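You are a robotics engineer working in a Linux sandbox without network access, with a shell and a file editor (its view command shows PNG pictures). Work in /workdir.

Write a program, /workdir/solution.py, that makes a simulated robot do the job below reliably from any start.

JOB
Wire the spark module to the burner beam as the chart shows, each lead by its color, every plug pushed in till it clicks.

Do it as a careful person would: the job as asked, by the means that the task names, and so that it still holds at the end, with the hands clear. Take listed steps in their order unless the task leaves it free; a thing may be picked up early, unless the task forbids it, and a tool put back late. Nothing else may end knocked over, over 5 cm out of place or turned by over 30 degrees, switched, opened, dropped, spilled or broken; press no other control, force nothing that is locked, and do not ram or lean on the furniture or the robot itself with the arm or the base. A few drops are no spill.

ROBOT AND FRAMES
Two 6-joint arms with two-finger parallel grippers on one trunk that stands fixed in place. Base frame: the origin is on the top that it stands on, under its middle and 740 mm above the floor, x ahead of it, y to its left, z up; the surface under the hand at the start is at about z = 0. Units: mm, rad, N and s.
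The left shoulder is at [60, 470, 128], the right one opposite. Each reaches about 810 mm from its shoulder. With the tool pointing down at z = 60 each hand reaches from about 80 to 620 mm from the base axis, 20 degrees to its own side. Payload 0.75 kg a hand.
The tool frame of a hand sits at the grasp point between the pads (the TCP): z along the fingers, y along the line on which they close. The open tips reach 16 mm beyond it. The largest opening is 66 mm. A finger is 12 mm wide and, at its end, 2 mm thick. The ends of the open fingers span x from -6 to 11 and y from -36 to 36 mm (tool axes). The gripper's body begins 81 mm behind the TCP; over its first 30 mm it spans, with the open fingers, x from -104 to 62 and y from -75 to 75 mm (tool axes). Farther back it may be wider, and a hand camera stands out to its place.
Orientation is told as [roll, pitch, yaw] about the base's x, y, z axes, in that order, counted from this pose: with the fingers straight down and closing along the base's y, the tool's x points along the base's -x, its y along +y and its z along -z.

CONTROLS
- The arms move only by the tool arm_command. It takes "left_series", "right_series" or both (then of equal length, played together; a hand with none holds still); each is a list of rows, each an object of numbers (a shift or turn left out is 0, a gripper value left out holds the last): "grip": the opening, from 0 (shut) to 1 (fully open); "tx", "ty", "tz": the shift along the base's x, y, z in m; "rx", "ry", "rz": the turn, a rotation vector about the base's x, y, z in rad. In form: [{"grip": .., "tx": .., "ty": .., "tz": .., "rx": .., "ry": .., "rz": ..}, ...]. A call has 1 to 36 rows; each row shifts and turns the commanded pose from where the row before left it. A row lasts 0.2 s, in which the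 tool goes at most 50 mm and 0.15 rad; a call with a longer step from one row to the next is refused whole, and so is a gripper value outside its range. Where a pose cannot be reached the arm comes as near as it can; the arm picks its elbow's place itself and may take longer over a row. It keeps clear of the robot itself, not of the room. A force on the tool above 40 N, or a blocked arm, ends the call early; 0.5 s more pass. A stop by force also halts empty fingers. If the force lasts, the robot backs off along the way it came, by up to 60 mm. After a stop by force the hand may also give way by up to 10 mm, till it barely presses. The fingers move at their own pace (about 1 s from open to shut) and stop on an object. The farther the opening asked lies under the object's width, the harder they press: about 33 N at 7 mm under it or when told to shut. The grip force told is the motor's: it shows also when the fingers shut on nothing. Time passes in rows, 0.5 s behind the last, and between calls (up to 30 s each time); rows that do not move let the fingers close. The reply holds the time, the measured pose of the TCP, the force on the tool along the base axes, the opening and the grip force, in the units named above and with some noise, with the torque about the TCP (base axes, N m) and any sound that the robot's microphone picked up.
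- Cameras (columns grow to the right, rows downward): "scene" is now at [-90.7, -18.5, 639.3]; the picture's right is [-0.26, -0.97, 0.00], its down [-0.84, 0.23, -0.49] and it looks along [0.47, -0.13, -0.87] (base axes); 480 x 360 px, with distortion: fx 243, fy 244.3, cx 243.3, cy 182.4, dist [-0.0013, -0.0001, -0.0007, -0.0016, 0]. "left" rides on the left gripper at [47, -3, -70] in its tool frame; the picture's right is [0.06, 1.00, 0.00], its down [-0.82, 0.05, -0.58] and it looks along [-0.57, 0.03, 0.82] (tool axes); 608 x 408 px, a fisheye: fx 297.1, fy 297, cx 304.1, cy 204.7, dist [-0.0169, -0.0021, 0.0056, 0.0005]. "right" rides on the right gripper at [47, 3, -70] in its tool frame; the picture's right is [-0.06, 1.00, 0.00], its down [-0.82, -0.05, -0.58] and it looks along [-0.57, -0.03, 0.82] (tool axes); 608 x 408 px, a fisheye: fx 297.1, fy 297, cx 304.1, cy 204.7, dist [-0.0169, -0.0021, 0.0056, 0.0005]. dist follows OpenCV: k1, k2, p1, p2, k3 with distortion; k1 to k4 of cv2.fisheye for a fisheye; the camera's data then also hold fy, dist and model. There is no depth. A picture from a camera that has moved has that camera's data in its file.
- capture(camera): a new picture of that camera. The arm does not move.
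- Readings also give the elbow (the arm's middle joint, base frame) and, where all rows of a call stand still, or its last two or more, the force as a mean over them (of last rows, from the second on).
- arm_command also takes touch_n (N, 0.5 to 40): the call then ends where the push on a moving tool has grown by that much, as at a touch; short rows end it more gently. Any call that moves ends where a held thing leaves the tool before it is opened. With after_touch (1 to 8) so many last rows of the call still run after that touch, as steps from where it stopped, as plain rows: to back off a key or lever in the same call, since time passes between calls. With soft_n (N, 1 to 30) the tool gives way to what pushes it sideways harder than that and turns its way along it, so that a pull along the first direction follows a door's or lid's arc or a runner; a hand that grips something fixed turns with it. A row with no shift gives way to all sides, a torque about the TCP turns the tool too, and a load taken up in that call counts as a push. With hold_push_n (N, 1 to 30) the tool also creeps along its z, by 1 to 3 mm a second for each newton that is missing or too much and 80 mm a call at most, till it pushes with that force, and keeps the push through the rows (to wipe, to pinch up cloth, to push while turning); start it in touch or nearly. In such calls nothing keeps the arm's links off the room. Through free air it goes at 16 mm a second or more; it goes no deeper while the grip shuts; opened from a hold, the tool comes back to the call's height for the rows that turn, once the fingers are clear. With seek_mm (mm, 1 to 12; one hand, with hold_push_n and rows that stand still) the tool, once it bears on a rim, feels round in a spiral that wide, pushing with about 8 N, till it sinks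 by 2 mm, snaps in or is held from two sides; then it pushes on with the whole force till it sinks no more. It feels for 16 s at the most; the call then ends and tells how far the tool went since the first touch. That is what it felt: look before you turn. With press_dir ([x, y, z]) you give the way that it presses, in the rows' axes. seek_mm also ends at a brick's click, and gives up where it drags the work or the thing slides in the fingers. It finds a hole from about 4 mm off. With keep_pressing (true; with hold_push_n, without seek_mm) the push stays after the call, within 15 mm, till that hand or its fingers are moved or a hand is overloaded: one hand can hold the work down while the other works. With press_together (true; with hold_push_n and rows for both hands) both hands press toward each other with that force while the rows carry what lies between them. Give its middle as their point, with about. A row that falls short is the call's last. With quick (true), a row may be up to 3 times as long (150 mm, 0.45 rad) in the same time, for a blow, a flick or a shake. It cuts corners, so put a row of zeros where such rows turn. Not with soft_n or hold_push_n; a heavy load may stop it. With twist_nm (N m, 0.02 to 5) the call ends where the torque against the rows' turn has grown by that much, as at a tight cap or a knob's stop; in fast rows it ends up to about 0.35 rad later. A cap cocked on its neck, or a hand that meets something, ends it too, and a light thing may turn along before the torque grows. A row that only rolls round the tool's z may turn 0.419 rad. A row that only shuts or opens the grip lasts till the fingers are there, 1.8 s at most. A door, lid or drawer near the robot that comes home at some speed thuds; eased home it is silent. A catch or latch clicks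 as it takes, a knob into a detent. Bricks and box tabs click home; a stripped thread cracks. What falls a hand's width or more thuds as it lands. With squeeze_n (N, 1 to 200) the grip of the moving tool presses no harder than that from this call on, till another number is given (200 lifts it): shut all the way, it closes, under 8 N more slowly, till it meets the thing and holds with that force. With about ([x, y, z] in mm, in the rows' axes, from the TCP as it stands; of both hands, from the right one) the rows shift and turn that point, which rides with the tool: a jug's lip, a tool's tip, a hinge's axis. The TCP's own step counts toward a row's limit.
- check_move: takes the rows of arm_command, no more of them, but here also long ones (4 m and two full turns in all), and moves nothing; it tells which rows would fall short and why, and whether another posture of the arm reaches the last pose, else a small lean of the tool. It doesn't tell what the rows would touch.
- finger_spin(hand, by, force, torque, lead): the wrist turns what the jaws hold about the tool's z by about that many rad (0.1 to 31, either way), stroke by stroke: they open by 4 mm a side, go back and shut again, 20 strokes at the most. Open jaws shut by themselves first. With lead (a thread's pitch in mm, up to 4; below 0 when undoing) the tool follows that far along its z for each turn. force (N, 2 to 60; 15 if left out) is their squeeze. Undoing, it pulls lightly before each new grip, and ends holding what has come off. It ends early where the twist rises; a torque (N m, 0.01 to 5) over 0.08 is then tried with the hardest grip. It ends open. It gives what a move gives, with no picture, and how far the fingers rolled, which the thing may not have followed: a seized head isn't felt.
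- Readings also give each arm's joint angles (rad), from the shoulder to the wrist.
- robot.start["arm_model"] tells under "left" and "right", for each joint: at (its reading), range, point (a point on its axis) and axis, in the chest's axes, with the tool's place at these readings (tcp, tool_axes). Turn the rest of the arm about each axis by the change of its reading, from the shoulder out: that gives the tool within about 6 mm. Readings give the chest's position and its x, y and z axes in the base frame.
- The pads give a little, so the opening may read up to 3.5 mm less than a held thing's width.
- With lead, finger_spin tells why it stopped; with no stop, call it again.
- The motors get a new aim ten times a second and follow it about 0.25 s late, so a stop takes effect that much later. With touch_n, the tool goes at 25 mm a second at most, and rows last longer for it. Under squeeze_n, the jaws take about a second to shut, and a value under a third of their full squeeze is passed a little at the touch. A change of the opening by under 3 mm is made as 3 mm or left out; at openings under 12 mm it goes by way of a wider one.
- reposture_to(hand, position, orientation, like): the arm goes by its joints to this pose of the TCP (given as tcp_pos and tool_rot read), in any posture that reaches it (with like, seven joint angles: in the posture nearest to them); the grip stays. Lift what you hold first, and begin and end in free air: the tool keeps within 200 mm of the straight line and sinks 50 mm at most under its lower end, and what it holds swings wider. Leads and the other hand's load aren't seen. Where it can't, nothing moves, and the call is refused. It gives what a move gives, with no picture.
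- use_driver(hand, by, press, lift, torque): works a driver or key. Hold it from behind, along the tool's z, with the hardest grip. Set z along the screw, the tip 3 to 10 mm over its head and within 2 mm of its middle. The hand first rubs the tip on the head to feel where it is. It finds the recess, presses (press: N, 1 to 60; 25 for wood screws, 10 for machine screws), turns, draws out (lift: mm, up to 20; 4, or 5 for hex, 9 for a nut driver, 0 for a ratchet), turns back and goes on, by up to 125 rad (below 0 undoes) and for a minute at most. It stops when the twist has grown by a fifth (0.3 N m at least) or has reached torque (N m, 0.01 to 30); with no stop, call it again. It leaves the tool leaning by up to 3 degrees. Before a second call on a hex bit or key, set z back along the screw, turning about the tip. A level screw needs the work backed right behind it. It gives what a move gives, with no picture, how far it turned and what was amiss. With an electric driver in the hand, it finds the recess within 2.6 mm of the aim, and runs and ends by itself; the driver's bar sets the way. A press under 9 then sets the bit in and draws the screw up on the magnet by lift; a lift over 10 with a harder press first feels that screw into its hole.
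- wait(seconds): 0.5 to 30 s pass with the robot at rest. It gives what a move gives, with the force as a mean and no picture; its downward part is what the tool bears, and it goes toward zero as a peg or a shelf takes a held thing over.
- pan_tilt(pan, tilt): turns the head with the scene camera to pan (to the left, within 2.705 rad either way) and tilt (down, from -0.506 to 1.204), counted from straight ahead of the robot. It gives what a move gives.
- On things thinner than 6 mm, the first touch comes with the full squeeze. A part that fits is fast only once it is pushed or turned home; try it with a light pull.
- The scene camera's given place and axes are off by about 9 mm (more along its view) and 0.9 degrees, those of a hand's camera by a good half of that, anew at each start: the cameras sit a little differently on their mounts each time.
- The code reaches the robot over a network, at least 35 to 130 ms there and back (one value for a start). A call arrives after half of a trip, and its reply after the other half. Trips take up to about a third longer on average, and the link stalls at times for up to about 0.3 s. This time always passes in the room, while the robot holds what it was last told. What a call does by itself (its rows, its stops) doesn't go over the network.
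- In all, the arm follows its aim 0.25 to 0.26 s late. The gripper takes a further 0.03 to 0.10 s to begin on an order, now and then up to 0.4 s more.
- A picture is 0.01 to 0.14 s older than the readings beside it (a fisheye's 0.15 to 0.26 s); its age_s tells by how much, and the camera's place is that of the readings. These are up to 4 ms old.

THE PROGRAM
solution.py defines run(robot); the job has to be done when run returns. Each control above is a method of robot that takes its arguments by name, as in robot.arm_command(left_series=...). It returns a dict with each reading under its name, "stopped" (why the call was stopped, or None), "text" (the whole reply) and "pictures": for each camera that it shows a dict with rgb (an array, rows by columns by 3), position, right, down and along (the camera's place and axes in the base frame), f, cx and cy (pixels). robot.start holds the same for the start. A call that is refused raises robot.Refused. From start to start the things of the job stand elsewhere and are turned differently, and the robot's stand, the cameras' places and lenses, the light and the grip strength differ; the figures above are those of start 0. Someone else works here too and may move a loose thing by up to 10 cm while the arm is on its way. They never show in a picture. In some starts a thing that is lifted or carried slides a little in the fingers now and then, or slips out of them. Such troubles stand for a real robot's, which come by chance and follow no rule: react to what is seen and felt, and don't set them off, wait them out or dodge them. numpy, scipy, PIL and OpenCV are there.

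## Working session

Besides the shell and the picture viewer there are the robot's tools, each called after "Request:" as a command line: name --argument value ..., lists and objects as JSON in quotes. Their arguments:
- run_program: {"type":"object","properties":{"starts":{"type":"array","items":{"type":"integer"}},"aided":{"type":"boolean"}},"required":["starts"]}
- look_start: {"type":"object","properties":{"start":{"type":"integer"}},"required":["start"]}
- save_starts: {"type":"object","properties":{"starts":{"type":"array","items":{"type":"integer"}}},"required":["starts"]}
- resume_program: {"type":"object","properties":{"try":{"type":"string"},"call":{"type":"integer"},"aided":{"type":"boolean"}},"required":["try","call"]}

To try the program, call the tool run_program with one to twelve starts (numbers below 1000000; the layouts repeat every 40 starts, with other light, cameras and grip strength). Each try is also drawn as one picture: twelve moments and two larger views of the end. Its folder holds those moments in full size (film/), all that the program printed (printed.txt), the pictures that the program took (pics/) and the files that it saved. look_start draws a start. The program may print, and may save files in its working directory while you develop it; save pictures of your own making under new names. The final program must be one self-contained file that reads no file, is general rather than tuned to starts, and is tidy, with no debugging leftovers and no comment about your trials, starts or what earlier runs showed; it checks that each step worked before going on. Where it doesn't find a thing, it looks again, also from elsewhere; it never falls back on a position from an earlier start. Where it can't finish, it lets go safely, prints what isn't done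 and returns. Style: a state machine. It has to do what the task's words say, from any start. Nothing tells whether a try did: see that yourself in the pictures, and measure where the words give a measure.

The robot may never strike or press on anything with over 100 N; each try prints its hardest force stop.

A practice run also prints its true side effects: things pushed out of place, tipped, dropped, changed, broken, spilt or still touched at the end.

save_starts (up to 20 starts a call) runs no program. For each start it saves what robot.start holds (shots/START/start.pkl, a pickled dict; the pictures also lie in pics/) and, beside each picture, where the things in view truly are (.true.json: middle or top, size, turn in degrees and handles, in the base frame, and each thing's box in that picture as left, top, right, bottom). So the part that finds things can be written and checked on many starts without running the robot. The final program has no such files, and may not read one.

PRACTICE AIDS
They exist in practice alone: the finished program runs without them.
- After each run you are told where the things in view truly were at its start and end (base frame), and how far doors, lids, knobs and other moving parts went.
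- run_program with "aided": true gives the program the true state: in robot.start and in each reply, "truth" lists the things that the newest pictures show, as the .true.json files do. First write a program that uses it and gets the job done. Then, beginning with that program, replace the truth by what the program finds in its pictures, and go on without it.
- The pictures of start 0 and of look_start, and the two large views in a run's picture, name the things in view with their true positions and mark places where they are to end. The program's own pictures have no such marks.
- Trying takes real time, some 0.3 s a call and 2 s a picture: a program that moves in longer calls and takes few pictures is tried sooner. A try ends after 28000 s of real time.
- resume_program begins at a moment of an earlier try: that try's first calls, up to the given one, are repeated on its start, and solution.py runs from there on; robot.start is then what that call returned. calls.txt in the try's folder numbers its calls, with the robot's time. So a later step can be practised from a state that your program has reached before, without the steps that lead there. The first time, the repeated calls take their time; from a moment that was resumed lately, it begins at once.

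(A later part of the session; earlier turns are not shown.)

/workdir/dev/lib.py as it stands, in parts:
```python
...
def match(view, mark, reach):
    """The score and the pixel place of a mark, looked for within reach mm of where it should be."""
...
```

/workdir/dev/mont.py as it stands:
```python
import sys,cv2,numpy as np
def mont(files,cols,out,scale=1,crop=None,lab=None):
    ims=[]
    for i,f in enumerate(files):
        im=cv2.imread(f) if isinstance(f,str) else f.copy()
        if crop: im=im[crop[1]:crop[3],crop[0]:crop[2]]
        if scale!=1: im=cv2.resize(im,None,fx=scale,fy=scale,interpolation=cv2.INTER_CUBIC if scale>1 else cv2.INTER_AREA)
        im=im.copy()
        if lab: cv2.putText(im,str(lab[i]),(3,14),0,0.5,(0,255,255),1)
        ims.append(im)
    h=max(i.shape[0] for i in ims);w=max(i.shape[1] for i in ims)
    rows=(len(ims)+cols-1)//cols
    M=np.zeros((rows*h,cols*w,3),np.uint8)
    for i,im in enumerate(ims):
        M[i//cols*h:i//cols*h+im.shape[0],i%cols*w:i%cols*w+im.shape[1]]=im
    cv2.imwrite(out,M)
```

```bash
cd /workdir && sed -n 371,730p src/p5_job.py
```

```text
                if pinch.spot is best.spot:
                    pose = pinch.spot @ pinch_pose(pinch.grip)
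                    axes = (spot @ inv(lead) @ pose)[:3, :3]
                    path = [raised(pose, height)] + [frame(carry(spot, [x, 0, z]), axes) for x, z in
                                                     ((25, height + 7), (25, U_LENGTH + 30), (-U_LENGTH, 12))]
                    hauls.append((pinching + pinch.grip.arm.effort(path, self.seated) ** 2, Haul(pinch, path, spot)))
            hauls = [haul for haul in hauls if haul[0] < np.inf]
            if hauls:
                cost += sum(min(self.onward(spot @ frame(side * LEFT), grips), 3) for side, grips in zip(sides, putters))
                options += [(cost + effort, haul) for effort, haul in hauls]
        return options

    # ------------------------------------------------------------ picking up and laying down

    def take_cable(self, pinch):
        """Close the fingers on the cable, and make sure that they hold it and no other."""
        arm = pinch.grip.arm
        self.use(arm)
        arm.fly(raised(pinch.spot @ pinch_pose(pinch.grip), 45), opening=26.0)
        view = arm.look(self.seated)
        spot = refit_cable(view, self.colour, pinch.spot)
        if spot is None:
            raise Trouble(f'the {self.colour} cable is no longer where it was')
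        spot = min((spot @ frame(aside * LEFT) for aside in (0, 7, -7)),
                   key=lambda spot: share_of(view, view.colours.foreign(self.colour), spot, (-10, 10), (-22, 22), [0]))
        for height in (4, 2, 0.5, -1):
            arm.move(raised(spot @ pinch_pose(pinch.grip), height), pace=12)
            if height < 4 and arm.force[2] > 11:
                break
        arm.shut()
        if not self.pinching() or pinched_colour(arm.look(self.seated)) != self.colour:
            self.missed.append(pinch.spot)
            raise Trouble(f'the fingers have not closed on the {self.colour} cable alone')
        return arm.pose

    def shift(self):
        """Lift a whole lead out from under the others and lay it where both its plugs are easy to take."""
        self.take_cable(self.haul.pinch)
        self.arm.move(self.haul.path[0], pace=12)
        if not self.pinching():
            raise Trouble(f'the {self.colour} lead has slipped out of the fingers')
        self.sightings[self.colour] = [self.haul.target @ frame(side * U_WIDTH / 2 * LEFT) for side in (1, -1)]
        self.arm.move(*self.haul.path[1:], pace=15)
        self.let_go()
        return State.CHOOSE

    def uncover(self):
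        """Draw a plug out by its own cable from under or beside whatever keeps the fingers off it."""
        self.let_go()
        view = self.overlook(carry(self.plug, -40 * AHEAD), 130.0)
        plug = view and self.spot_plug(view, self.plug)
        if plug is None:
            raise Trouble(f'the {self.colour} plug is not to be made out')
        taken = view.colours.foreign(self.colour) | ~view.colours.table | (view.open == 0)
        pinches = self.pinches(view, trace_cable(view, self.colour, plug), (2, 2, 8, 14)[self.tries % 4], 12, 45)
        pinch = cheapest(pinches, f'hold on the {self.colour} cable')
        pose = pinch.spot @ pinch_pose(pinch.grip)
        shifts = [-length * heading(yaw_of(plug) + aside) for length in (50, 75, 100) for aside in np.linspace(-1.2, 1.2, 7)]
        shift = cheapest([(pinch.grip.arm.effort([shifted(pose, shift)], self.seated) + np.linalg.norm(shift) / 300
                           + 10 * share_of(view, taken, shifted(plug, shift), (-25, 25), (-22, 22), [-4])
                           + self.tautness(shifted(plug, shift)), shift)
                          for shift in shifts], f'room for the {self.colour} plug')
        pose = self.take_cable(pinch)
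        self.forget(plug)
        self.sightings[self.colour].append(shifted(plug, shift))
        drawn = shifted(pose, 6 * UP - 35 * plug[:3, 0])
        self.arm.move(drawn, raised(shifted(pose, 0.8 * shift), 25), raised(shifted(pose, shift), 4), pace=12)
        self.let_go()
        return State.CHOOSE

    def tautness(self, plug):
        """A cost for laying a plug farther from its lead's other, seated end than the cable easily spans."""
        return sum(max(distance(plug, home(socket)) - LEAD_REACH, 0) / 10
                   for socket in self.chart[self.colour] if socket in self.seated)

    def spot_plug(self, view, expected, otherwise=None):
        """The plug that this view shows at or near the expected pose."""
        near = [(distance(pose, expected) - 15 * quality, pose) for quality, pose in find_plugs(view, self.colour)
                if distance(pose, expected) < 25 and abs(wrap(yaw_of(pose) - yaw_of(expected))) < 0.5]
        plug = cheapest(near, 'plug') if near else refit_plug(view, self.colour, expected, LYING_DOUBT, (9, 9))
        return otherwise if plug is None else plug

    def forget(self, plug):
        """Drop the sighting of a plug that is being taken from its place."""
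        sightings = sorted(self.sightings[self.colour], key=lambda other: distance(other, plug))
        self.sightings[self.colour] = sightings[1:]

    def reach(self):
        """Look at the plug from close above and bring the open fingers down round it."""
        grip = self.errand.grip
        self.use(grip.arm)
        self.arm.fly(raised(self.errand.plug @ grip_pose(grip), 55), opening=44.0)
        view = self.arm.look(self.seated)
        self.plug = self.spot_plug(view, self.errand.plug)
        if self.plug is None:
            raise Trouble(f'the {self.colour} plug is no longer where it was')
        places = self.finger_places(view)
        if places and self.descend(*places[(self.tries - 1) // 2 % len(places)], LYING_DOUBT):
            return State.GRASP
        return State.UNCOVER

    def finger_places(self, view):
        """Where along the barrel nothing lies over or beside it, the freest first, each with an opening."""
        plug = levelled(self.plug, 0.25)
        clutter = view.colours.any & ~plug_patch(view, self.plug, 1.5)
        places = []
        for along in (GRIP_ALONG, -1.5, -5.5):
            pads = along - 6, along + 8
            over = share_of(view, view.colours.foreign(self.colour), plug, pads, (-4, 4), [5])
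            for opening in (27.0, 21.0):
                beside = max(share_of(view, clutter, plug, pads, (7 * side, (opening / 2 + 4) * side), [-4, 2])
                             for side in (1, -1))
                if over < 0.15 and beside < 0.04 + 0.06 * self.tries:
                    places.append((2 * beside + (27 - opening) / 150 + (GRIP_ALONG - along) / 80, along, opening))
        return [place[1:] for place in sorted(places)]

    def descend(self, along, opening, doubt):
        """Lower the fingers round the plug, looking again at each step; tells whether they have got there."""
        arm, grasp = self.arm, grip_pose(self.errand.grip, along)
        if arm.collides(levelled(self.plug, 0.25) @ grasp, self.seated - {self.errand.socket}):
            return False
        for height, blocked in ((17, 9), (0, 8), (6, 8), (0, 4.5), (6, 8), (0, 0)):
            arm.move(raised(levelled(self.plug, 0.25) @ grasp, height), pace=12, opening=opening)
            plug = refit_plug(arm.look(self.seated), self.colour, self.plug, doubt, (6, 6))
            self.plug = self.plug if plug is None else plug
            miss = difference(grasp, inv(levelled(self.plug, 0.25)) @ arm.pose)[0]
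            if not height and -4 < miss[0] < 2 and abs(miss[1]) < opening / 2 - 7.5 and miss[2] < 2.5:
                return True
            if miss[2] - height > blocked:
                break
        return False

    def grasp(self):
        arm, reseating = self.arm, self.errand.socket in self.seated
        between = inv(arm.pose) @ self.plug
        forward = unit(between[:3, 0] * [1, 0, 1])
        across = LEFT * np.sign(between[1, 1])
        self.held = frame(between[:3, 3] * [1, 0, 1], np.c_[forward, across, np.cross(forward, across)])
        self.first_hold = self.reference = self.held
        self.probe, self.inspected = 0, False
        arm.shut()
        if not self.holding():
            self.held = None
            if reseating or self.tries % 2:
                raise Trouble(f'the fingers have not closed on the {self.colour} plug alone')
            return State.UNCOVER
        self.tries = 0
        if reseating:
            self.seated.remove(self.errand.socket)
            return State.PUSH
        self.forget(self.plug)
        return State.ALIGN if self.errand.socket else State.LAY_DOWN

    def check_hold(self):
        """Look where the plug sits in the fingers by now."""
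        arm = self.arm
        if not self.holding():
            raise Trouble(f'the {self.colour} plug has slipped out of the fingers')
        view = arm.look(self.seated, self.held)
        plug = refit_held(view, self.colour, arm.pose @ self.reference)
        if plug is not None:
            self.held = inv(arm.pose) @ plug
        elif self.probe > 2:
            raise Trouble(f'the {self.colour} plug is not to be made out in the fingers')
        shift, rotation = difference(self.reference, self.held)
        if np.linalg.norm(shift) > 1.5 or np.linalg.norm(rotation) > 0.08:
            self.reference = self.held
        return view

    def set_down(self, spot):
        arm = self.arm
        pose = spot @ inv(self.held)
        self.sightings[self.colour].append(spot)
        arm.fly(raised(pose, 45))
        arm.move(raised(pose, 1.5), pace=12)
        arm.grip(24.0)
        self.held = None
        arm.move(raised(pose, 50), pace=15)

    def lay_down(self):
        self.set_down(self.errand.target)
        return State.CHOOSE

    # ------------------------------------------------------------ plugging in

    def pin_offset(self):
        """Where the pin's tip is, counted from the mouth of its socket."""
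        return carry(self.arm.pose @ self.held, PIN_TIP) - self.errand.socket.place

    def pin_at(self, depth):
        """The hand's pose that puts the pin's tip so deep into the socket, or before it if negative."""
        return shifted(self.errand.target, (depth - PIN_LENGTH) * AHEAD + PROBES[self.probe]) @ inv(self.held)

    def align(self):
        """Bring the pin up to its hole; the last stretch always runs forward, so that friction acts alike."""
        arm = self.arm
        if not self.probe:
            arm.fly(raised(self.pin_at(-40), 6))
            self.check_hold()
        guided = self.probe
        for depth in ((-14, -4) * 4)[bool(self.probe):]:
            shift, rotation = difference(self.first_hold, self.held)
            if np.linalg.norm(shift) > 7 or np.linalg.norm(rotation) > 0.25:
                raise Trouble(f'the {self.colour} plug has shifted too far in the fingers')
            run_up = [self.pin_at(depth - 7)] * int(self.pin_offset()[0] > depth - 4)
            arm.move(*run_up, self.pin_at(depth), pace=8)
            guided = self.check_hold().marks or guided
            if guided and depth > -5 and np.linalg.norm((self.pin_offset() - PROBES[self.probe])[1:]) < 1.6:
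                return State.PUSH
        raise Trouble(f'the {self.colour} plug does not line up with its socket')

    def push(self):
        """Push in short steps till the plug clicks and goes no deeper; push hard only with the pin in its hole."""
        arm, socket = self.arm, self.errand.socket
        forces, depth, eye = list(PUSH_FORCES), max(self.pin_offset()[0], -1), (arm.pose @ arm.locator.mount)[:3, 3]
        for step in range(20):
            try:
                arm.move(self.pin_at(depth + 2) if forces[0] else arm.pose, pace=3, push=forces[0])
            except Trouble:
                if socket in self.clicked:
                    return State.RELEASE
                if not arm.clicked:
                    raise
            before, depth = depth, self.pin_offset()[0]
            if arm.clicked:
                self.clicked.add(socket)
                forces = [HOMING_FORCE]
            elif socket in self.clicked and depth < before + 1:
                return State.RELEASE
            elif step and socket not in self.clicked and depth < before + (0.7 if depth < 7 else 1.5):
                if depth < 7 or len(forces) < len(PUSH_FORCES):
                    self.check_hold()
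                    depth = self.pin_offset()[0]
                forces.pop(0)
                if depth < 4.5 or not forces:
                    break
        if socket in self.clicked:
            return State.RELEASE
        if depth > 7.5:
            raise Trouble(f'the {self.colour} plug does not click')
        if depth < 4.5:
            sight = unit(carry(arm.pose @ self.held, PIN_TIP) - eye)
            shift = -0.6 * np.clip(depth - 0.5, -3, 3) * sight / sight[0]
            self.held = self.reference = shifted(self.held, arm.pose[:3, :3].T @ shift)
        arm.move(shifted(arm.pose, -(max(depth, 0) + 9) * AHEAD), pace=6)
        self.probe += 1
        if self.probe == len(PROBES):
            raise Trouble(f'the {self.colour} plug does not go in')
        self.check_hold()
        return State.ALIGN

    def release(self):
        arm, socket = self.arm, self.errand.socket
        arm.move(arm.pose)
        arm.grip(23.0)
        self.held = None
        self.seated.add(socket)
        self.unchecked.append(socket)
        arm.move(shifted(arm.pose, [-4, 0, 22]), shifted(arm.pose, [-15, 0, 45]), pace=12)
        return State.CHECK

    def check(self):
        """Look whether a plug is home; one that stands out of its socket is to be pushed again."""
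        socket = self.unchecked.pop()
        colour = next(colour for colour, sockets in self.chart.items() if socket in sockets)
        gap = self.protrusion(socket, colour)
        if gap < HOME_GAP * (0.3 if socket not in self.clicked else 1 if self.attempts[socket] < 2 else 2):
            return State.CHOOSE
        if gap > 2 * HOME_GAP:
            self.clicked.discard(socket)
        self.colour = colour
        self.attempts[socket] += 1
        if gap == np.inf or self.attempts[socket] > 6:
            self.seated.remove(socket)
            self.attempts[colour] += ERRANDS_PER_LEAD * (gap < np.inf)
            raise Trouble(f'the {colour} plug is not home in {socket.part} socket {socket.label}')
        self.errand = cheapest([(cost, Errand(grip, shifted(target, -gap * AHEAD), target, socket))
                                for grip, (cost, target) in self.ways_in(socket).items()], 'way to the socket')
        return State.RESEAT

    def protrusion(self, socket, colour):
        """How far a socket's plug stands out from home; infinite if the hole is empty."""
        for height, pitches in ((50, (0.4, 0.6)), (80, (0.25, 0.5))):
            view = self.look_from([raised(home(socket) @ grasp_pose(pitch, -20, GRIP_DEPTH), height) for pitch in pitches])
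            plug = view and refit_plug(view, colour, home(socket), SEATED_DOUBT, (12, 1.5))
            if view and match(view, HOLES[socket], 2.5)[0] > 0.8:
                return np.inf
            if plug is not None:
                return home(socket)[0, 3] - plug[0, 3]
        return 0.0 if socket in self.clicked else CATCH_GAP

    def reseat(self):
        self.use(self.errand.grip.arm)
        self.plug, self.inspected = self.errand.plug, False
        self.arm.fly(raised(self.plug @ grip_pose(self.errand.grip), 45), opening=23.0)
        if not self.descend(GRIP_ALONG, 23.0, SEATED_DOUBT):
            raise Trouble(f'the fingers do not get down round the {self.colour} plug')
        return State.GRASP

    # ------------------------------------------------------------ ending and setbacks

    def inspect(self):
        """Look once more at every plug, since later work may have pulled on it."""
        if self.inspected:
            return State.FINISH
        self.inspected = True
        self.unchecked = sorted(self.seated, key=lambda socket: self.arm.sign * socket.place[1])
        return State.CHOOSE

    def recover(self):
        """Lay down what the hand holds, open it and rise; then take the job up again."""
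        if self.attempts[State.RECOVER] > (60 if self.chart else 3):
            return State.FINISH
        self.setbacks += 1
        if self.setbacks > 3:
            self.held = None
        self.let_go()
        return State.CHOOSE if self.chart else State.FIND_BEAM

    def let_go(self):
        arm = self.arm
        if arm is None:
            return
        if self.held is not None:
            plug = arm.pose @ self.held
            spot = lying((min(plug[0, 3], -130), plug[1, 3]), yaw_of(plug))
            if self.holding():
                arm.move(shifted(arm.pose, -max(plug[0, 3] + 50, 0) * AHEAD), pace=8)
                self.set_down(spot)
                return
            self.sightings[self.colour].append(spot)
            self.held = None
        if self.pinching() and arm.pose[2, 3] > 45 and self.setbacks < 3:
            arm.move(frame([min(arm.pose[0, 3], -150), arm.pose[1, 3], 30], arm.pose[:3, :3]), pace=12)
        arm.grip(max(arm.opening, 24.0))
        arm.move(raised(arm.pose, max(80 - arm.pose[2, 3], 0)), pace=15)

    def finish(self):
        if self.attempts[State.FINISH] < 4:
            self.let_go()
            for arm in self.arms:
                self.park(arm)
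        undone = [f'{colour} to {socket.part} socket {socket.label}'
                  for colour in self.chart for socket in self.open_sockets(colour)]
        if not self.chart:
            print('Not done: no lead is wired, as the chart has not been read.')
        elif undone:
            print('Not done: ' + ', '.join(undone) + '.')
        else:
            print('All leads are plugged in as the chart shows.')


def run(robot):
    Job(robot).run()
```

```bash
cd /workdir && cat dev/debug.py && cat dev/brief.sh dev/resume.py dev/x2.py && ls runs | tail -30
```

```text
# ================================================================ development wrapper
import pickle as _pk, time as _tm, traceback as _tb
np.set_printoptions(precision=1, suppress=True, linewidth=220)
_LOG = []; _SNAP = {}; _G = {'n': 0, 'pic': 0, 'truth': None, 'job': None, 't0': _tm.time(), 'sim': 0}
_OUT = open('trace.txt', 'w')
def _p(*a):
    print(*a, file=_OUT, flush=True)
class _Robot:
    def __init__(s, r): s.r = r; s.start = r.start; s.Refused = r.Refused
    def __getattr__(s, k):
        f = getattr(s.r, k)
        def g(**kw):
            rep = f(**kw); _G['n'] += 1; _G['rep'] = rep
            _G['sim'] = rep.get('time_s', _G['sim'])
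            if rep.get('pictures'):
                _G['pic'] += 1; _G['truth'] = rep.get('truth')
                _G['raw'] = {c: {a: b for a, b in p.items() if a != 'rgb'} for c, p in rep['pictures'].items()}
            if rep.get('heard'): _p('     HEARD', rep['heard'])
            if rep.get('stopped'): _p('     STOPPED', rep['stopped'])
            return rep
        return g
def _pose(T): return f"{T[:3,3]} y{np.degrees(yaw_of(T)):.1f} r{np.degrees(np.arcsin(T[2,0])):.1f}"
def _truth(colour):
    return ' '.join(f"T{t['centre']} y{t['yaw']+90:.0f} r{t['tilt']-90:.0f}" for t in (_G['truth'] or []) if t['name'] == colour + ' plug')
def _wrap(owner, name, after):
    f = getattr(owner, name) if not isinstance(owner, dict) else owner[name]
    def g(*a, **k):
        r = f(*a, **k); after(r, *a, **k); return r
    if isinstance(owner, dict): owner[name] = g
    else: setattr(owner, name, g)
def _moved(r, arm, *goals, **k):
    s, w = difference(goals[-1], arm.pose)
    _p(f"   #{_G['n']} {arm.side[0]} mv {goals[-1][:3,3]} err {s} rot {np.degrees(w)} F {arm.force} w {arm.opening} {k.get('push') or ''} st {arm.strain(arm.angles):.2f}")
_MOV = []
_move0 = Arm.move
def _move(arm, *goals, **k):
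    d = dict(side=arm.side, start=arm.angles, way0=arm.lag.way.copy(), aim0=arm.aim, path=arm.route(goals, k.get('pace', 42.0)), k=k, state=_G.get('state'), work=arm.locator.parts()[1], w=arm.opening)
    _move0(arm, *goals, **k)
    d.update(n=_G['n'], end=arm.angles, way=arm.lag.way.copy(), aim=arm.aim, force=arm.force, torque=_G['rep'][arm.side + '_wrist_torque']); _MOV.append(d); _moved(None, arm, *goals, **k)
Arm.move = _move
_wrap(Arm, 'grip', lambda r, arm, o: _p(f"   #{_G['n']} grip {o} -> {arm.opening} sq {arm.squeeze}"))
_look0 = Arm.look
def _look(arm, seated=(), held=None):
    b = arm.pose; t = _tm.process_time(); pre = (arm.locator.state.copy(), arm.locator.cover.copy()); v = _look0(arm, seated, held)
    _p(f"   #{_G['n']} pic{_G['pic']} {arm.side[0]} marks {len(v.marks)} jump {difference(b, arm.pose)[0]} cpu {_tm.process_time()-t:.1f}")
    _LOG.append(dict(n=_G['n'], pic=_G['pic'], side=arm.side, raw=_G['raw'][arm.side], pose=v.pose, mount=v.mount, opening=v.opening, marks=v.marks, seated=[tuple(s) for s in seated],
                     held=held, truth=_G['truth'], angles=arm.angles, pre=pre, work=arm.locator.parts()[1], fits=[], state=_G.get('state'), colour=_G['job'].colour))
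    return v
Arm.look = _look
def _refit(r, view, colour, expected, *a):
    _LOG[-1]['fits'].append((colour, expected, r, a))
    _p('     refit', colour, 'NONE' if r is None else _pose(r) + f" d {(inv(expected) @ r)[:3,3]}", _truth(colour))
_wrap(globals(), 'refit_plug', _refit)
_wrap(globals(), 'refit_held', lambda r, v, c, e: _LOG[-1]['fits'].append((c, e, r, 'held')))
def _found(r, view, colour):
    for q, T in r: _LOG[-1]['fits'].append((colour, None, T, q))
    if _G.get('state') != 'calibrate': _p('     found', colour, [f"{q:.2f} " + _pose(T) for q, T in r], _truth(colour))
_wrap(globals(), 'find_plugs', _found)
_wrap(globals(), 'fit_mount', lambda r, *a: _p('     mount', r[0][:3, 3], '%.2f' % r[1]))
_wrap(globals(), 'read_chart', lambda r, v: _p('     chart', r and {c: (a.label, b.label) for c, (a, b) in r.items()}))
_wrap(Job, 'check_hold', lambda r, j: _p('     pin', j.pin_offset() if j.errand.socket else '', 'held', j.held[:3, 3], 'vs first', *[x * k for x, k in zip(difference(j.first_hold, j.held), (1, 57.3))]))
_wrap(Job, 'protrusion', lambda r, j, s, c: _p('     gap', c, s[:2], '%.1f' % r))
_wrap(globals(), 'lying_across', lambda r, v, c, p, course: (_p('     across', c, r, 'steps', len(course)), _LOG[-1].setdefault('courses', []).append(course)))
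_wrap(globals(), 'refit_cable', lambda r, v, c, s: _p('     cable', c, 'NONE' if r is None else _pose(r) + f" d {(inv(s) @ r)[:3,3]}"))
def _state(name):
    f = getattr(Job, name)
    def g(job):
        _G['state'] = name
        _p(f"{name.upper()} {job.colour} #{_G['n']} sim {_G['sim']:.0f} real {_tm.time()-_G['t0']:.0f}")
        if name in ('choose', 'uncover', 'inspect'):
            _SNAP[_G['n'], name] = _pk.dumps(dict(n=_G['n'], arms=[{k: v for k, v in vars(a).items() if k not in ('robot', 'locator', 'chain', 'lag')} | {'lagv': {k: v for k, v in vars(a.lag).items() if k != 'chain'}} | {'loc': {k: v for k, v in vars(a.locator).items() if k != 'chain'}} for a in job.arms],
                          arm=job.arm.side, chart={c: [tuple(s) for s in p] for c, p in job.chart.items()}, seated=[tuple(s) for s in job.seated], sightings=job.sightings, under=job.under, colour=job.colour, plug=job.plug, state=name))
        try: r = f(job)
        except Trouble as e: _p('  TROUBLE', e); raise
        if name == 'plan' and r == State.REACH:
            e = job.errand; _p('   errand', e.grip.arm.side, e.grip.pitch, e.grip.flipped, _pose(e.plug), '->', e.socket and e.socket[:2], _pose(e.target), 'roll %.2f' % e.target[2, 1])
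        if name == 'survey' and r == State.SHIFT:
            h = job.haul; g = h.pinch.grip; _p('   errand haul', job.colour, g.arm.side, g.pitch, g.flipped, h.pinch.step, _pose(h.pinch.spot), '->', _pose(h.target))
        if name == 'calibrate':
            for c, s in job.sightings.items(): _p('   ', c, [_pose(T) for T in s])
            for a in job.arms: _p('   ', a.side, np.degrees(a.locator.state[:6]), a.locator.state[6:9], np.degrees(a.locator.state[9]))
        return r
    setattr(Job, name, g)
for _s in State: _state(_s.name.lower())
_LIMIT = None
def run(robot):
    job = _G['job'] = Job(_Robot(robot))
    try: job.run()
    except Exception: _tb.print_exc(); _p(_tb.format_exc())
    finally:
        _pk.dump(_LOG, open('log.pkl', 'wb')); _pk.dump(_SNAP, open('snaps.pkl', 'wb')); _pk.dump((_MOV, {k: v for k, v in robot.start.items() if k != 'pictures'}), open('moves.pkl', 'wb'))
        print('calls', _G['n'], 'pics', _G['pic'], 'sim', _G['sim'], 'real %.0f' % (_tm.time() - _G['t0']), ' '.join(f"{getattr(k, 'name', getattr(k, 'label', k))}:{v}" for k, v in job.attempts.items() if type(k) is not tuple and getattr(k, 'name', '') in ('', 'SHIFT', 'UNCOVER', 'RECOVER', 'RESEAT', 'LAY_DOWN', 'PUSH')))
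#!/bin/bash
# brief.sh RUN: errands and troubles
d=$(ls -d /workdir/runs/$(printf %03d ${1%%_*})_start${1##*_}); awk '/pic[0-9]+/{match($0,/pic[0-9]+/);p=substr($0,RSTART,RLENGTH)} /^CHOOSE|^INSPECT/{c=$3} /errand/{print c, p, $0} /TROUBLE|STOPPED|^UNCOVER|Traceback|Error/{print "      ", p, substr($0,1,110)} /HEARD/{print "      ",p,$0}' $d/trace.txt | sed 's/  */ /g; s/ r0.0//g' | cut -c1-170


# ================================================================ resume from a snapshot
def _restore(robot, folder, n, name='choose'):
    st = _pk.load(open(folder + '/moves.pkl', 'rb'))[1]
    S = _pk.loads(_pk.load(open(folder + '/snaps.pkl', 'rb'))[n, name])
    r = _Robot(robot); r.start = dict(st, pictures={}); _G['n'] = n
    job = _G['job'] = Job(r)
    for a, d in zip(job.arms, S['arms']):
        vars(a.lag).update(d.pop('lagv')); vars(a.locator).update(d.pop('loc')); vars(a).update(d)
    job.arm = job.arms[S['arm'] == 'right']
    job.chart = {c: tuple(Socket(*s) for s in p) for c, p in S['chart'].items()}
    job.seated = {Socket(*s) for s in S['seated']}; job.clicked = set(job.seated)
    job.sightings, job.colour, job.plug = S['sightings'], S['colour'], S['plug']
    return job
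def _finish():
    _pk.dump(_LOG, open('log.pkl', 'wb')); _pk.dump(_SNAP, open('snaps.pkl', 'wb'))

def run(robot):
    job = _restore(robot, '/workdir/runs/016_start8', 148)
    _read = Job.find_beam
    Job.find_beam = lambda job: State.CHOOSE
    try: job.run()
    except Exception: _p(_tb.format_exc())
    _finish()
019_start20
019_start21
019_start22
019_start23
020_start12
020_start18
021_start13
021_start14
021_start15
021_start16
021_start17
021_start19
021_start20
021_start21
021_start22
021_start23
021_start24
021_start25
022_start122
022_start163
022_start204
022_start245
022_start286
022_start327
022_start368
022_start40
022_start409
022_start450
022_start491
022_start81
```

```bash
cd /workdir && grep -h -A1 '^GRASP' runs/02[012]_*/trace.txt | grep 'grip 0' | awk '{print int($5*2)/2}' | sort -n | uniq -c; n=$(grep -n 'left the tool' runs/022_start450/trace.txt | head -1 | cut -d: -f1); sed -n "$((n-42)),$((n+8))p" runs/022_start450/trace.txt | sed 's/  */ /g' | cut -c1-190
```

```text
      3 11
    270 11.5
      1 12
 #335 r mv [-144.7 16.6 172. ] err [-4.6 -0.9 -1. ] rot [0. 0.2 0.2] F [ -8.4 -12.8 -4.4] w 65.8 st 0.00
 #336 pic108 r marks 10 jump [-0.1 0.2 -0.7] cpu 1.3
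 found green ['1.05 [-114.4 69. 7.8] y33.4 r-9.5'] T[373.0, 18.0, 11.0] y35 r-5 T[509.0, -170.0, 32.0] y0 r-1
PLAN green #336 sim 709 real 1808
 errand right 0.5 False [-114.4 69. 7.8] y33.4 r0.0 -> ('module', 'GND') [-12.8 -68. 32. ] y0.0 r0.0 roll 0.00
REACH green #336 sim 709 real 1809
 #337 r mv [-115.6 68.2 74.8] err [-1.3 1.4 -1.1] rot [-0.1 0. 0.1] F [2.3 4.3 4.5] w 43.8 st 0.00
 #338 pic109 r marks 7 jump [-0.1 -0.4 -0.1] cpu 1.0
 found green ['1.05 [-115.5 67.7 10.4] y32.3 r-6.0'] T[373.0, 18.0, 11.0] y35 r-5 T[509.0, -170.0, 32.0] y0 r-1
 #339 r mv [-115.6 67.6 39.5] err [0.8 0.5 1.4] rot [-0. 0. -0.] F [ -7.6 -13.4 -1.3] w 21.0 st 0.00
 #340 pic110 r marks 4 jump [0.2 0.2 0.2] cpu 0.7
 refit green [-115.7 67.7 11.2] y32.3 r-6.7 d [-0.2 0.1 0.8] T[373.0, 18.0, 11.0] y35 r-5 T[509.0, -170.0, 32.0] y0 r-1
 #341 r mv [-115.7 67.7 23.2] err [0. 0.4 5.9] rot [ 0.6 -0.3 -0.3] F [-0.3 0.5 8. ] w 21.0 st 0.00
 #342 pic111 r marks 3 jump [ 0.3 -0.4 -0.6] cpu 0.7
 refit green NONE T[371.0, 22.0, 9.0] y71 r-13 T[509.0, -170.0, 32.0] y0 r-1
 #343 r mv [-115.7 67.7 29.2] err [ 0.2 -0.1 -0.8] rot [ 0.2 -0.1 0.2] F [ -8.6 -14.1 -0.1] w 21.0 st 0.00
 #344 pic112 r marks 3 jump [ 0. 0. -0.] cpu 0.6
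 refit green NONE T[371.0, 22.0, 8.0] y73 r-11 T[509.0, -170.0, 32.0] y0 r0
 #345 r mv [-115.7 67.7 23.2] err [-2.2 1.9 2.3] rot [ 0.6 -0.3 0.2] F [2.1 4.9 5. ] w 21.0 st 0.00
 #346 pic113 r marks 3 jump [-0. 0.1 -0. ] cpu 0.6
 refit green NONE T[371.0, 23.0, 9.0] y74 r-13 T[509.0, -170.0, 32.0] y0 r0
GRASP green #346 sim 723 real 1841
 #347 grip 0 -> 11.5 sq 31.5
ALIGN green #347 sim 725 real 1845
 #348 r mv [-68.7 -68. 52.2] err [ 1. -0.5 -0.9] rot [-0.3 0.2 -0.2] F [1.4 3.7 4.9] w 10.8 st 0.00
 #349 pic114 r marks 2 jump [-0.1 -0. 0.4] cpu 0.5
 refit green [-66. -68.1 35.4] y6.1 r-7.3 d [-0.6 0.5 -2.1] T[425.0, -118.0, 32.0] y7 r7 T[509.0, -170.0, 32.0] y0 r0
 pin [-40.1 2.7 0. ] held [ 6.3 0.5 15.1] vs first [1.6 0.5 1.5] [-2.8 7.1 -5.7]
 #350 r mv [-44.1 -68.3 47.9] err [-0.9 0.9 0.2] rot [-0.2 0.2 0.1] F [-6.7 -9.6 0.4] w 10.8 st 0.00
 #351 pic115 r marks 3 jump [-0.2 -0.3 -0.2] cpu 0.6
 pin [-14.1 0.7 0.6] held [ 6.1 0.4 16.8] vs first [1.4 0.4 3.2] [-3.4 2.8 -6.2]
 #352 r mv [-34. -68. 49.5] err [ 0.1 -0.9 -0.7] rot [-0.1 -0.3 0. ] F [ -9.6 -10.7 -0.5] w 10.8 st 0.00
 #353 pic116 r marks 2 jump [ 0.4 -0. 0.2] cpu 0.7
 pin [-4. -0.5 1.3] held [ 6.8 0.3 17.1] vs first [2.1 0.3 3.5] [-4.2 -2.2 -7. ]
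PUSH green #353 sim 733 real 1868
 #354 r mv [-26.9 -67.9 50.3] err [ 2.2 -0.9 -0.4] rot [0.2 0.1 0.1] F [-13.8 -7. -1.4] w 10.8 11.0 st 0.00
 #355 r mv [-22.8 -67.9 50.3] err [ 1.1 -0.3 -0.3] rot [0.3 0.1 0.1] F [-16.8 -9.2 0.5] w 10.5 11.0 st 0.00
 #356 r mv [-19.7 -67.9 50.3] err [-1.2 1.2 -1.2] rot [ 0.1 0.4 -0. ] F [-21.3 -8.6 2. ] w 10.1 11.0 st 0.00
 #357 r mv [-19. -67.9 50.3] err [-1.7 1.6 -0.8] rot [0.2 0.5 0.1] F [-23.9 -13.1 1.1] w 9.4 11.0 st 0.00
 #358 r mv [-18.9 -67.9 50.3] err [-1.5 2. -0.2] rot [0. 0.6 0.1] F [-27.6 -9.6 -0.7] w 9.1 17.0 st 0.00
 #359 pic117 r marks 1 jump [ 0.1 -0.1 -0.1] cpu 0.6
 pin [ 6.4 0.5 -0. ] held [ 8.2 0.2 17.4] vs first [3.4 0.2 3.8] [-2.8 -5.2 -4. ]
 STOPPED stopped in row 1 (right hand): the held thing left the tool; the commanded pose is now the measured one
 TROUBLE the right arm was stopped: stopped in row 1 (right hand): the held thing left the tool; the commanded pose is now the measured one
RECOVER green #360 sim 743 real 1884
 #361 grip 24.0 -> 22.0 sq 0.1
 #362 r mv [-12. -77.5 80. ] err [-0.8 -0.9 -4.4] rot [-0.1 0.3 -0.2] F [-1.1 -1.9 -5.6] w 24.1 st 0.00
CHOOSE green #362 sim 746 real 1888
LOCATE green #362 sim 746 real 1888
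 #363 r mv [-160.3 -72.9 180. ] err [ 2.1 -0.8 -2.2] rot [-0.4 -0.3 0.3] F [-1.1 -0.5 -6.3] w 65.8 st 0.00
 #364 pic118 r marks 5 jump [ 0.1 -0.1 -0.2] cpu 1.3
```

```bash
cd /workdir && for r in runs/02[012]_*; do echo "$(basename $r): $(grep -h 'TROUBLE' $r/trace.txt | sed 's/  TROUBLE //' | cut -c1-70 | tr '\n' '|')"; done; grep -h -B3 'grip 0 -> [0-4]\.' runs/02[012]_*/trace.txt | grep ' mv ' | sed 's/.*F \[//; s/\].*//' | awk '{print int($3)}' | sort -n | uniq -c | tr '\n' ';'
```

```text
020_start12: the fingers have not closed on the yellow cable alone|the fingers have not closed on the green cable alone|
020_start18: the fingers have not closed on the white cable alone|the fingers have not closed on the white cable alone|the fingers have not closed on the white cable alone|the fingers have not closed on the white cable alone|
021_start13: the white plug has shifted too far in the fingers|
021_start14: the left arm was stopped: stopped in row 2 (left hand): the force on t|
021_start15: 
021_start16: the red plug does not line up with its socket|there is no hold on the yellow cable|
021_start17: 
021_start19: 
021_start20: 
021_start21: 
021_start22: 
021_start23: 
021_start24: 
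021_start25: 
022_start122: the fingers have not closed on the yellow cable alone|
022_start163: 
022_start204: the fingers have not closed on the white cable alone|the fingers have not closed on the white cable alone|the fingers have not closed on the white cable alone|
022_start245: 
022_start286: 
022_start327: the right arm was stopped: stopped in row 1 (right hand): the force on|the right arm cannot reach there|
022_start368: 
022_start40: 
022_start409: 
022_start450: the right arm was stopped: stopped in row 1 (right hand): the held thi|
022_start491: 
022_start81: 
      4 -6;      3 -5;      6 -4;      7 -3;     12 -2;      4 -1;     16 0;     12 1;      9 2;     16 3;     25 4;     17 5;     11 6;      5 7;      8 8;     10 9;      8 10;     13 11;      6 12;      4 13;      6 14;      4 15;     10 16;      2 17;      6 18;      3 19;      3 20;      4 21;      1 22;      1 23;      1 31;      1 33;
```

```bash
cd /workdir && python3 - <<'E'
import glob,re,collections
W=collections.Counter(); N=collections.Counter(); ex=[]
for f in sorted(glob.glob('runs/02[012]_*/trace.txt')):
    st=None; seq=[]; prev=None
    for l in open(f):
        m=re.match(r'([A-Z_]+) (\w+) #(\d+)',l)
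        if m:
            if st in('REACH','RESEAT') and m[1]=='GRASP':
                k=''.join(seq); N[st,k]+=1
                if k.endswith('N'): ex.append((f.split('/')[1],m[2],m[3],k))
            st=m[1]; seq=[]
            continue
        if ' refit ' in l and st in('REACH','RESEAT'): seq.append('N' if 'NONE' in l else 'o')
        m=re.search(r' mv .* w ([\d.]+)',l)
        if m and st in('ALIGN','PUSH'): W[st,float(m[1])]+=1
print(sorted(W.items())); print(N); print(ex)
E
grep -h -B12 -A3 'cable alone' runs/022_start204/trace.txt | grep -E 'pic|grip|TROUBLE' | cut -c1-80
```

```text
[(('ALIGN', 10.8), 3), (('ALIGN', 11.3), 3), (('ALIGN', 11.4), 9), (('ALIGN', 11.5), 446), (('ALIGN', 11.6), 85), (('ALIGN', 11.7), 144), (('ALIGN', 11.8), 150), (('ALIGN', 11.9), 1), (('PUSH', 9.1), 1), (('PUSH', 9.4), 1), (('PUSH', 10.1), 1), (('PUSH', 10.5), 1), (('PUSH', 10.8), 1), (('PUSH', 11.3), 6), (('PUSH', 11.4), 19), (('PUSH', 11.5), 881), (('PUSH', 11.6), 181), (('PUSH', 11.7), 266), (('PUSH', 11.8), 230)]
Counter({('REACH', 'oo'): 263, ('REACH', 'oooo'): 11, ('REACH', 'ooo'): 4, ('REACH', 'ooooo'): 1, ('REACH', 'oNNN'): 1})
[('022_start450', 'green', '346', 'oNNN')]
   #267 pic91 r marks 1 jump [-0.1  0.1 -0. ] cpu 0.5
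   #273 grip 0 -> 2.7 sq 26.3
   #274 pic92 r marks 0 jump [0. 0. 0.] cpu 0.1
  TROUBLE the fingers have not closed on the white cable alone
   #275 grip 24.0 -> 23.7 sq 0.1
   #334 pic110 r marks 8 jump [0.2 0.7 0.5] cpu 1.7
   #336 pic111 r marks 0 jump [0. 0. 0.] cpu 0.1
   #341 grip 0 -> 2.7 sq 25.9
   #342 pic112 r marks 0 jump [0. 0. 0.] cpu 0.1
  TROUBLE the fingers have not closed on the white cable alone
   #343 grip 24.0 -> 23.1 sq 0.1
   #352 pic115 r marks 8 jump [ 0.2  0.4 -0.2] cpu 1.4
   #354 pic116 r marks 0 jump [0. 0. 0.] cpu 0.1
   #359 grip 0 -> 3.3 sq 26.3
   #360 pic117 r marks 0 jump [0. 0. 0.] cpu 0.1
  TROUBLE the fingers have not closed on the white cable alone
   #361 grip 24.0 -> 24.3 sq 0.1
```

```bash
cd /workdir && cat dev/see.py dev/h3.py | head -80; python3 dev/see.py 22_204 92,112,117 3 1.0
```

```text
"""see.py RUN pics(comma or a-b) [cols] [scale] [crop]: the pictures of a run with the fits drawn in"""
from lib import *
import sys,pickle,glob
from mont import mont
np.set_printoptions(precision=1,suppress=True,linewidth=200)
def folder(run):
    a=str(run).split('_');return sorted(glob.glob(f'/workdir/runs/{int(a[0]):03d}_'+(f'start{a[1]}' if len(a)>1 else '*')))[0]
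def load(run):
    r=folder(run);L={d['pic']:d for d in pickle.load(open(r+'/log.pkl','rb'))}
    files=sorted((f for f in glob.glob(r+'/pics/*.png') if '/000_' not in f),key=lambda f:int(f.split('/')[-1].split('_')[0]))
    if min(L)==1: files=files[len(files)-max(L):]
    for k,d in L.items(): d['file']=files[k-1] if k<=len(files) else None
    return L
def view(d):
    v=View(dict(d['raw'],rgb=cv2.imread(d['file'])[...,::-1]));v.pose,v.mount,v.opening,v.marks=d['pose'],d['mount'],d['opening'],d['marks']
    hide_fingers(v,v.opening+3.2*(d['held'] is not None));v.seated=[home(Socket(*s)) for s in d['seated']];return v
def draw(d,sc=1,fits=None,v=None):
    v=v or view(d);im=cv2.resize(v.rgb[...,::-1].astype(np.uint8),None,fx=sc,fy=sc,interpolation=cv2.INTER_CUBIC)
    def P(p): return tuple(np.round((np.asarray(p)+.5)*sc-.5).astype(int))
    for p in v.marks.values(): cv2.circle(im,P(p),2,(0,255,0),-1)
    for c,e,r,a in (d['fits'] if fits is None else fits):
        T=r if r is not None else e;px,_,sh=plug_contour(v,T)
        for p,s in zip(px,sh): cv2.circle(im,P(p),1,((255,255,0) if r is not None else (255,0,255)) if s else (90,90,90),-1)
    for course in d.get('courses',[]):
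        for T in course: cv2.circle(im,P(v.project(T[:3,3])),1,(255,0,255),-1)
    return im
if __name__=='__main__':
    L=load(sys.argv[1]);ks=[]
    for p in sys.argv[2].split(','): ks+=list(range(int(p.split('-')[0]),int(p.split('-')[-1])+1))
    ks=[k for k in ks if k in L]
    cols=int(sys.argv[3]) if len(sys.argv)>3 else 3;sc=float(sys.argv[4]) if len(sys.argv)>4 else 0.85
    crop=[int(int(x)*sc) for x in sys.argv[5].split(',')] if len(sys.argv)>5 else None
    mont([draw(L[k],sc) for k in ks],cols,'/workdir/v/a.png',crop=crop,lab=[f"{k} {L[k]['state']}" for k in ks])
from see import *
import os
out=[]
for f in sorted(glob.glob('/workdir/runs/'+sys.argv[1]+'_start*')):
    r=os.path.basename(f);r=f"{int(r[:3])}_{r.split('start')[1]}"
    for k,d in load(r).items():
        if d['held'] is None or not d['fits'] or not d['file']: continue
        c,e,old,a=d['fits'][0];v=view(d)
        if old is not None and abs(old[:3,0]@e[:3,2])<0.11: old=fit_plug(v,c,e,old,HELD_DOUBT)[0]
        new=refit_held(v,c,e)
        if (old is None)!=(new is None): print(r,k,c,'none',old is None,new is None);continue
        if old is None: continue
        dd=carry(new,PIN_TIP)-carry(old,PIN_TIP);out.append(np.linalg.norm(dd))
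        if out[-1]>0.8:
            T=min((t for t in d['truth'] if t['name']==c+' plug'),key=lambda t:np.linalg.norm(np.array(t['centre'])-carry(d['work'],new[:3,3])),default=None)
            print(r,k,c,dd,'old',np.degrees(np.arcsin(old[2,0])).round(1),'new',np.degrees(np.arcsin(new[2,0])).round(1),'true',T and T['tilt']-90)
print(len(out),np.percentile(out,[50,90,99]))
```

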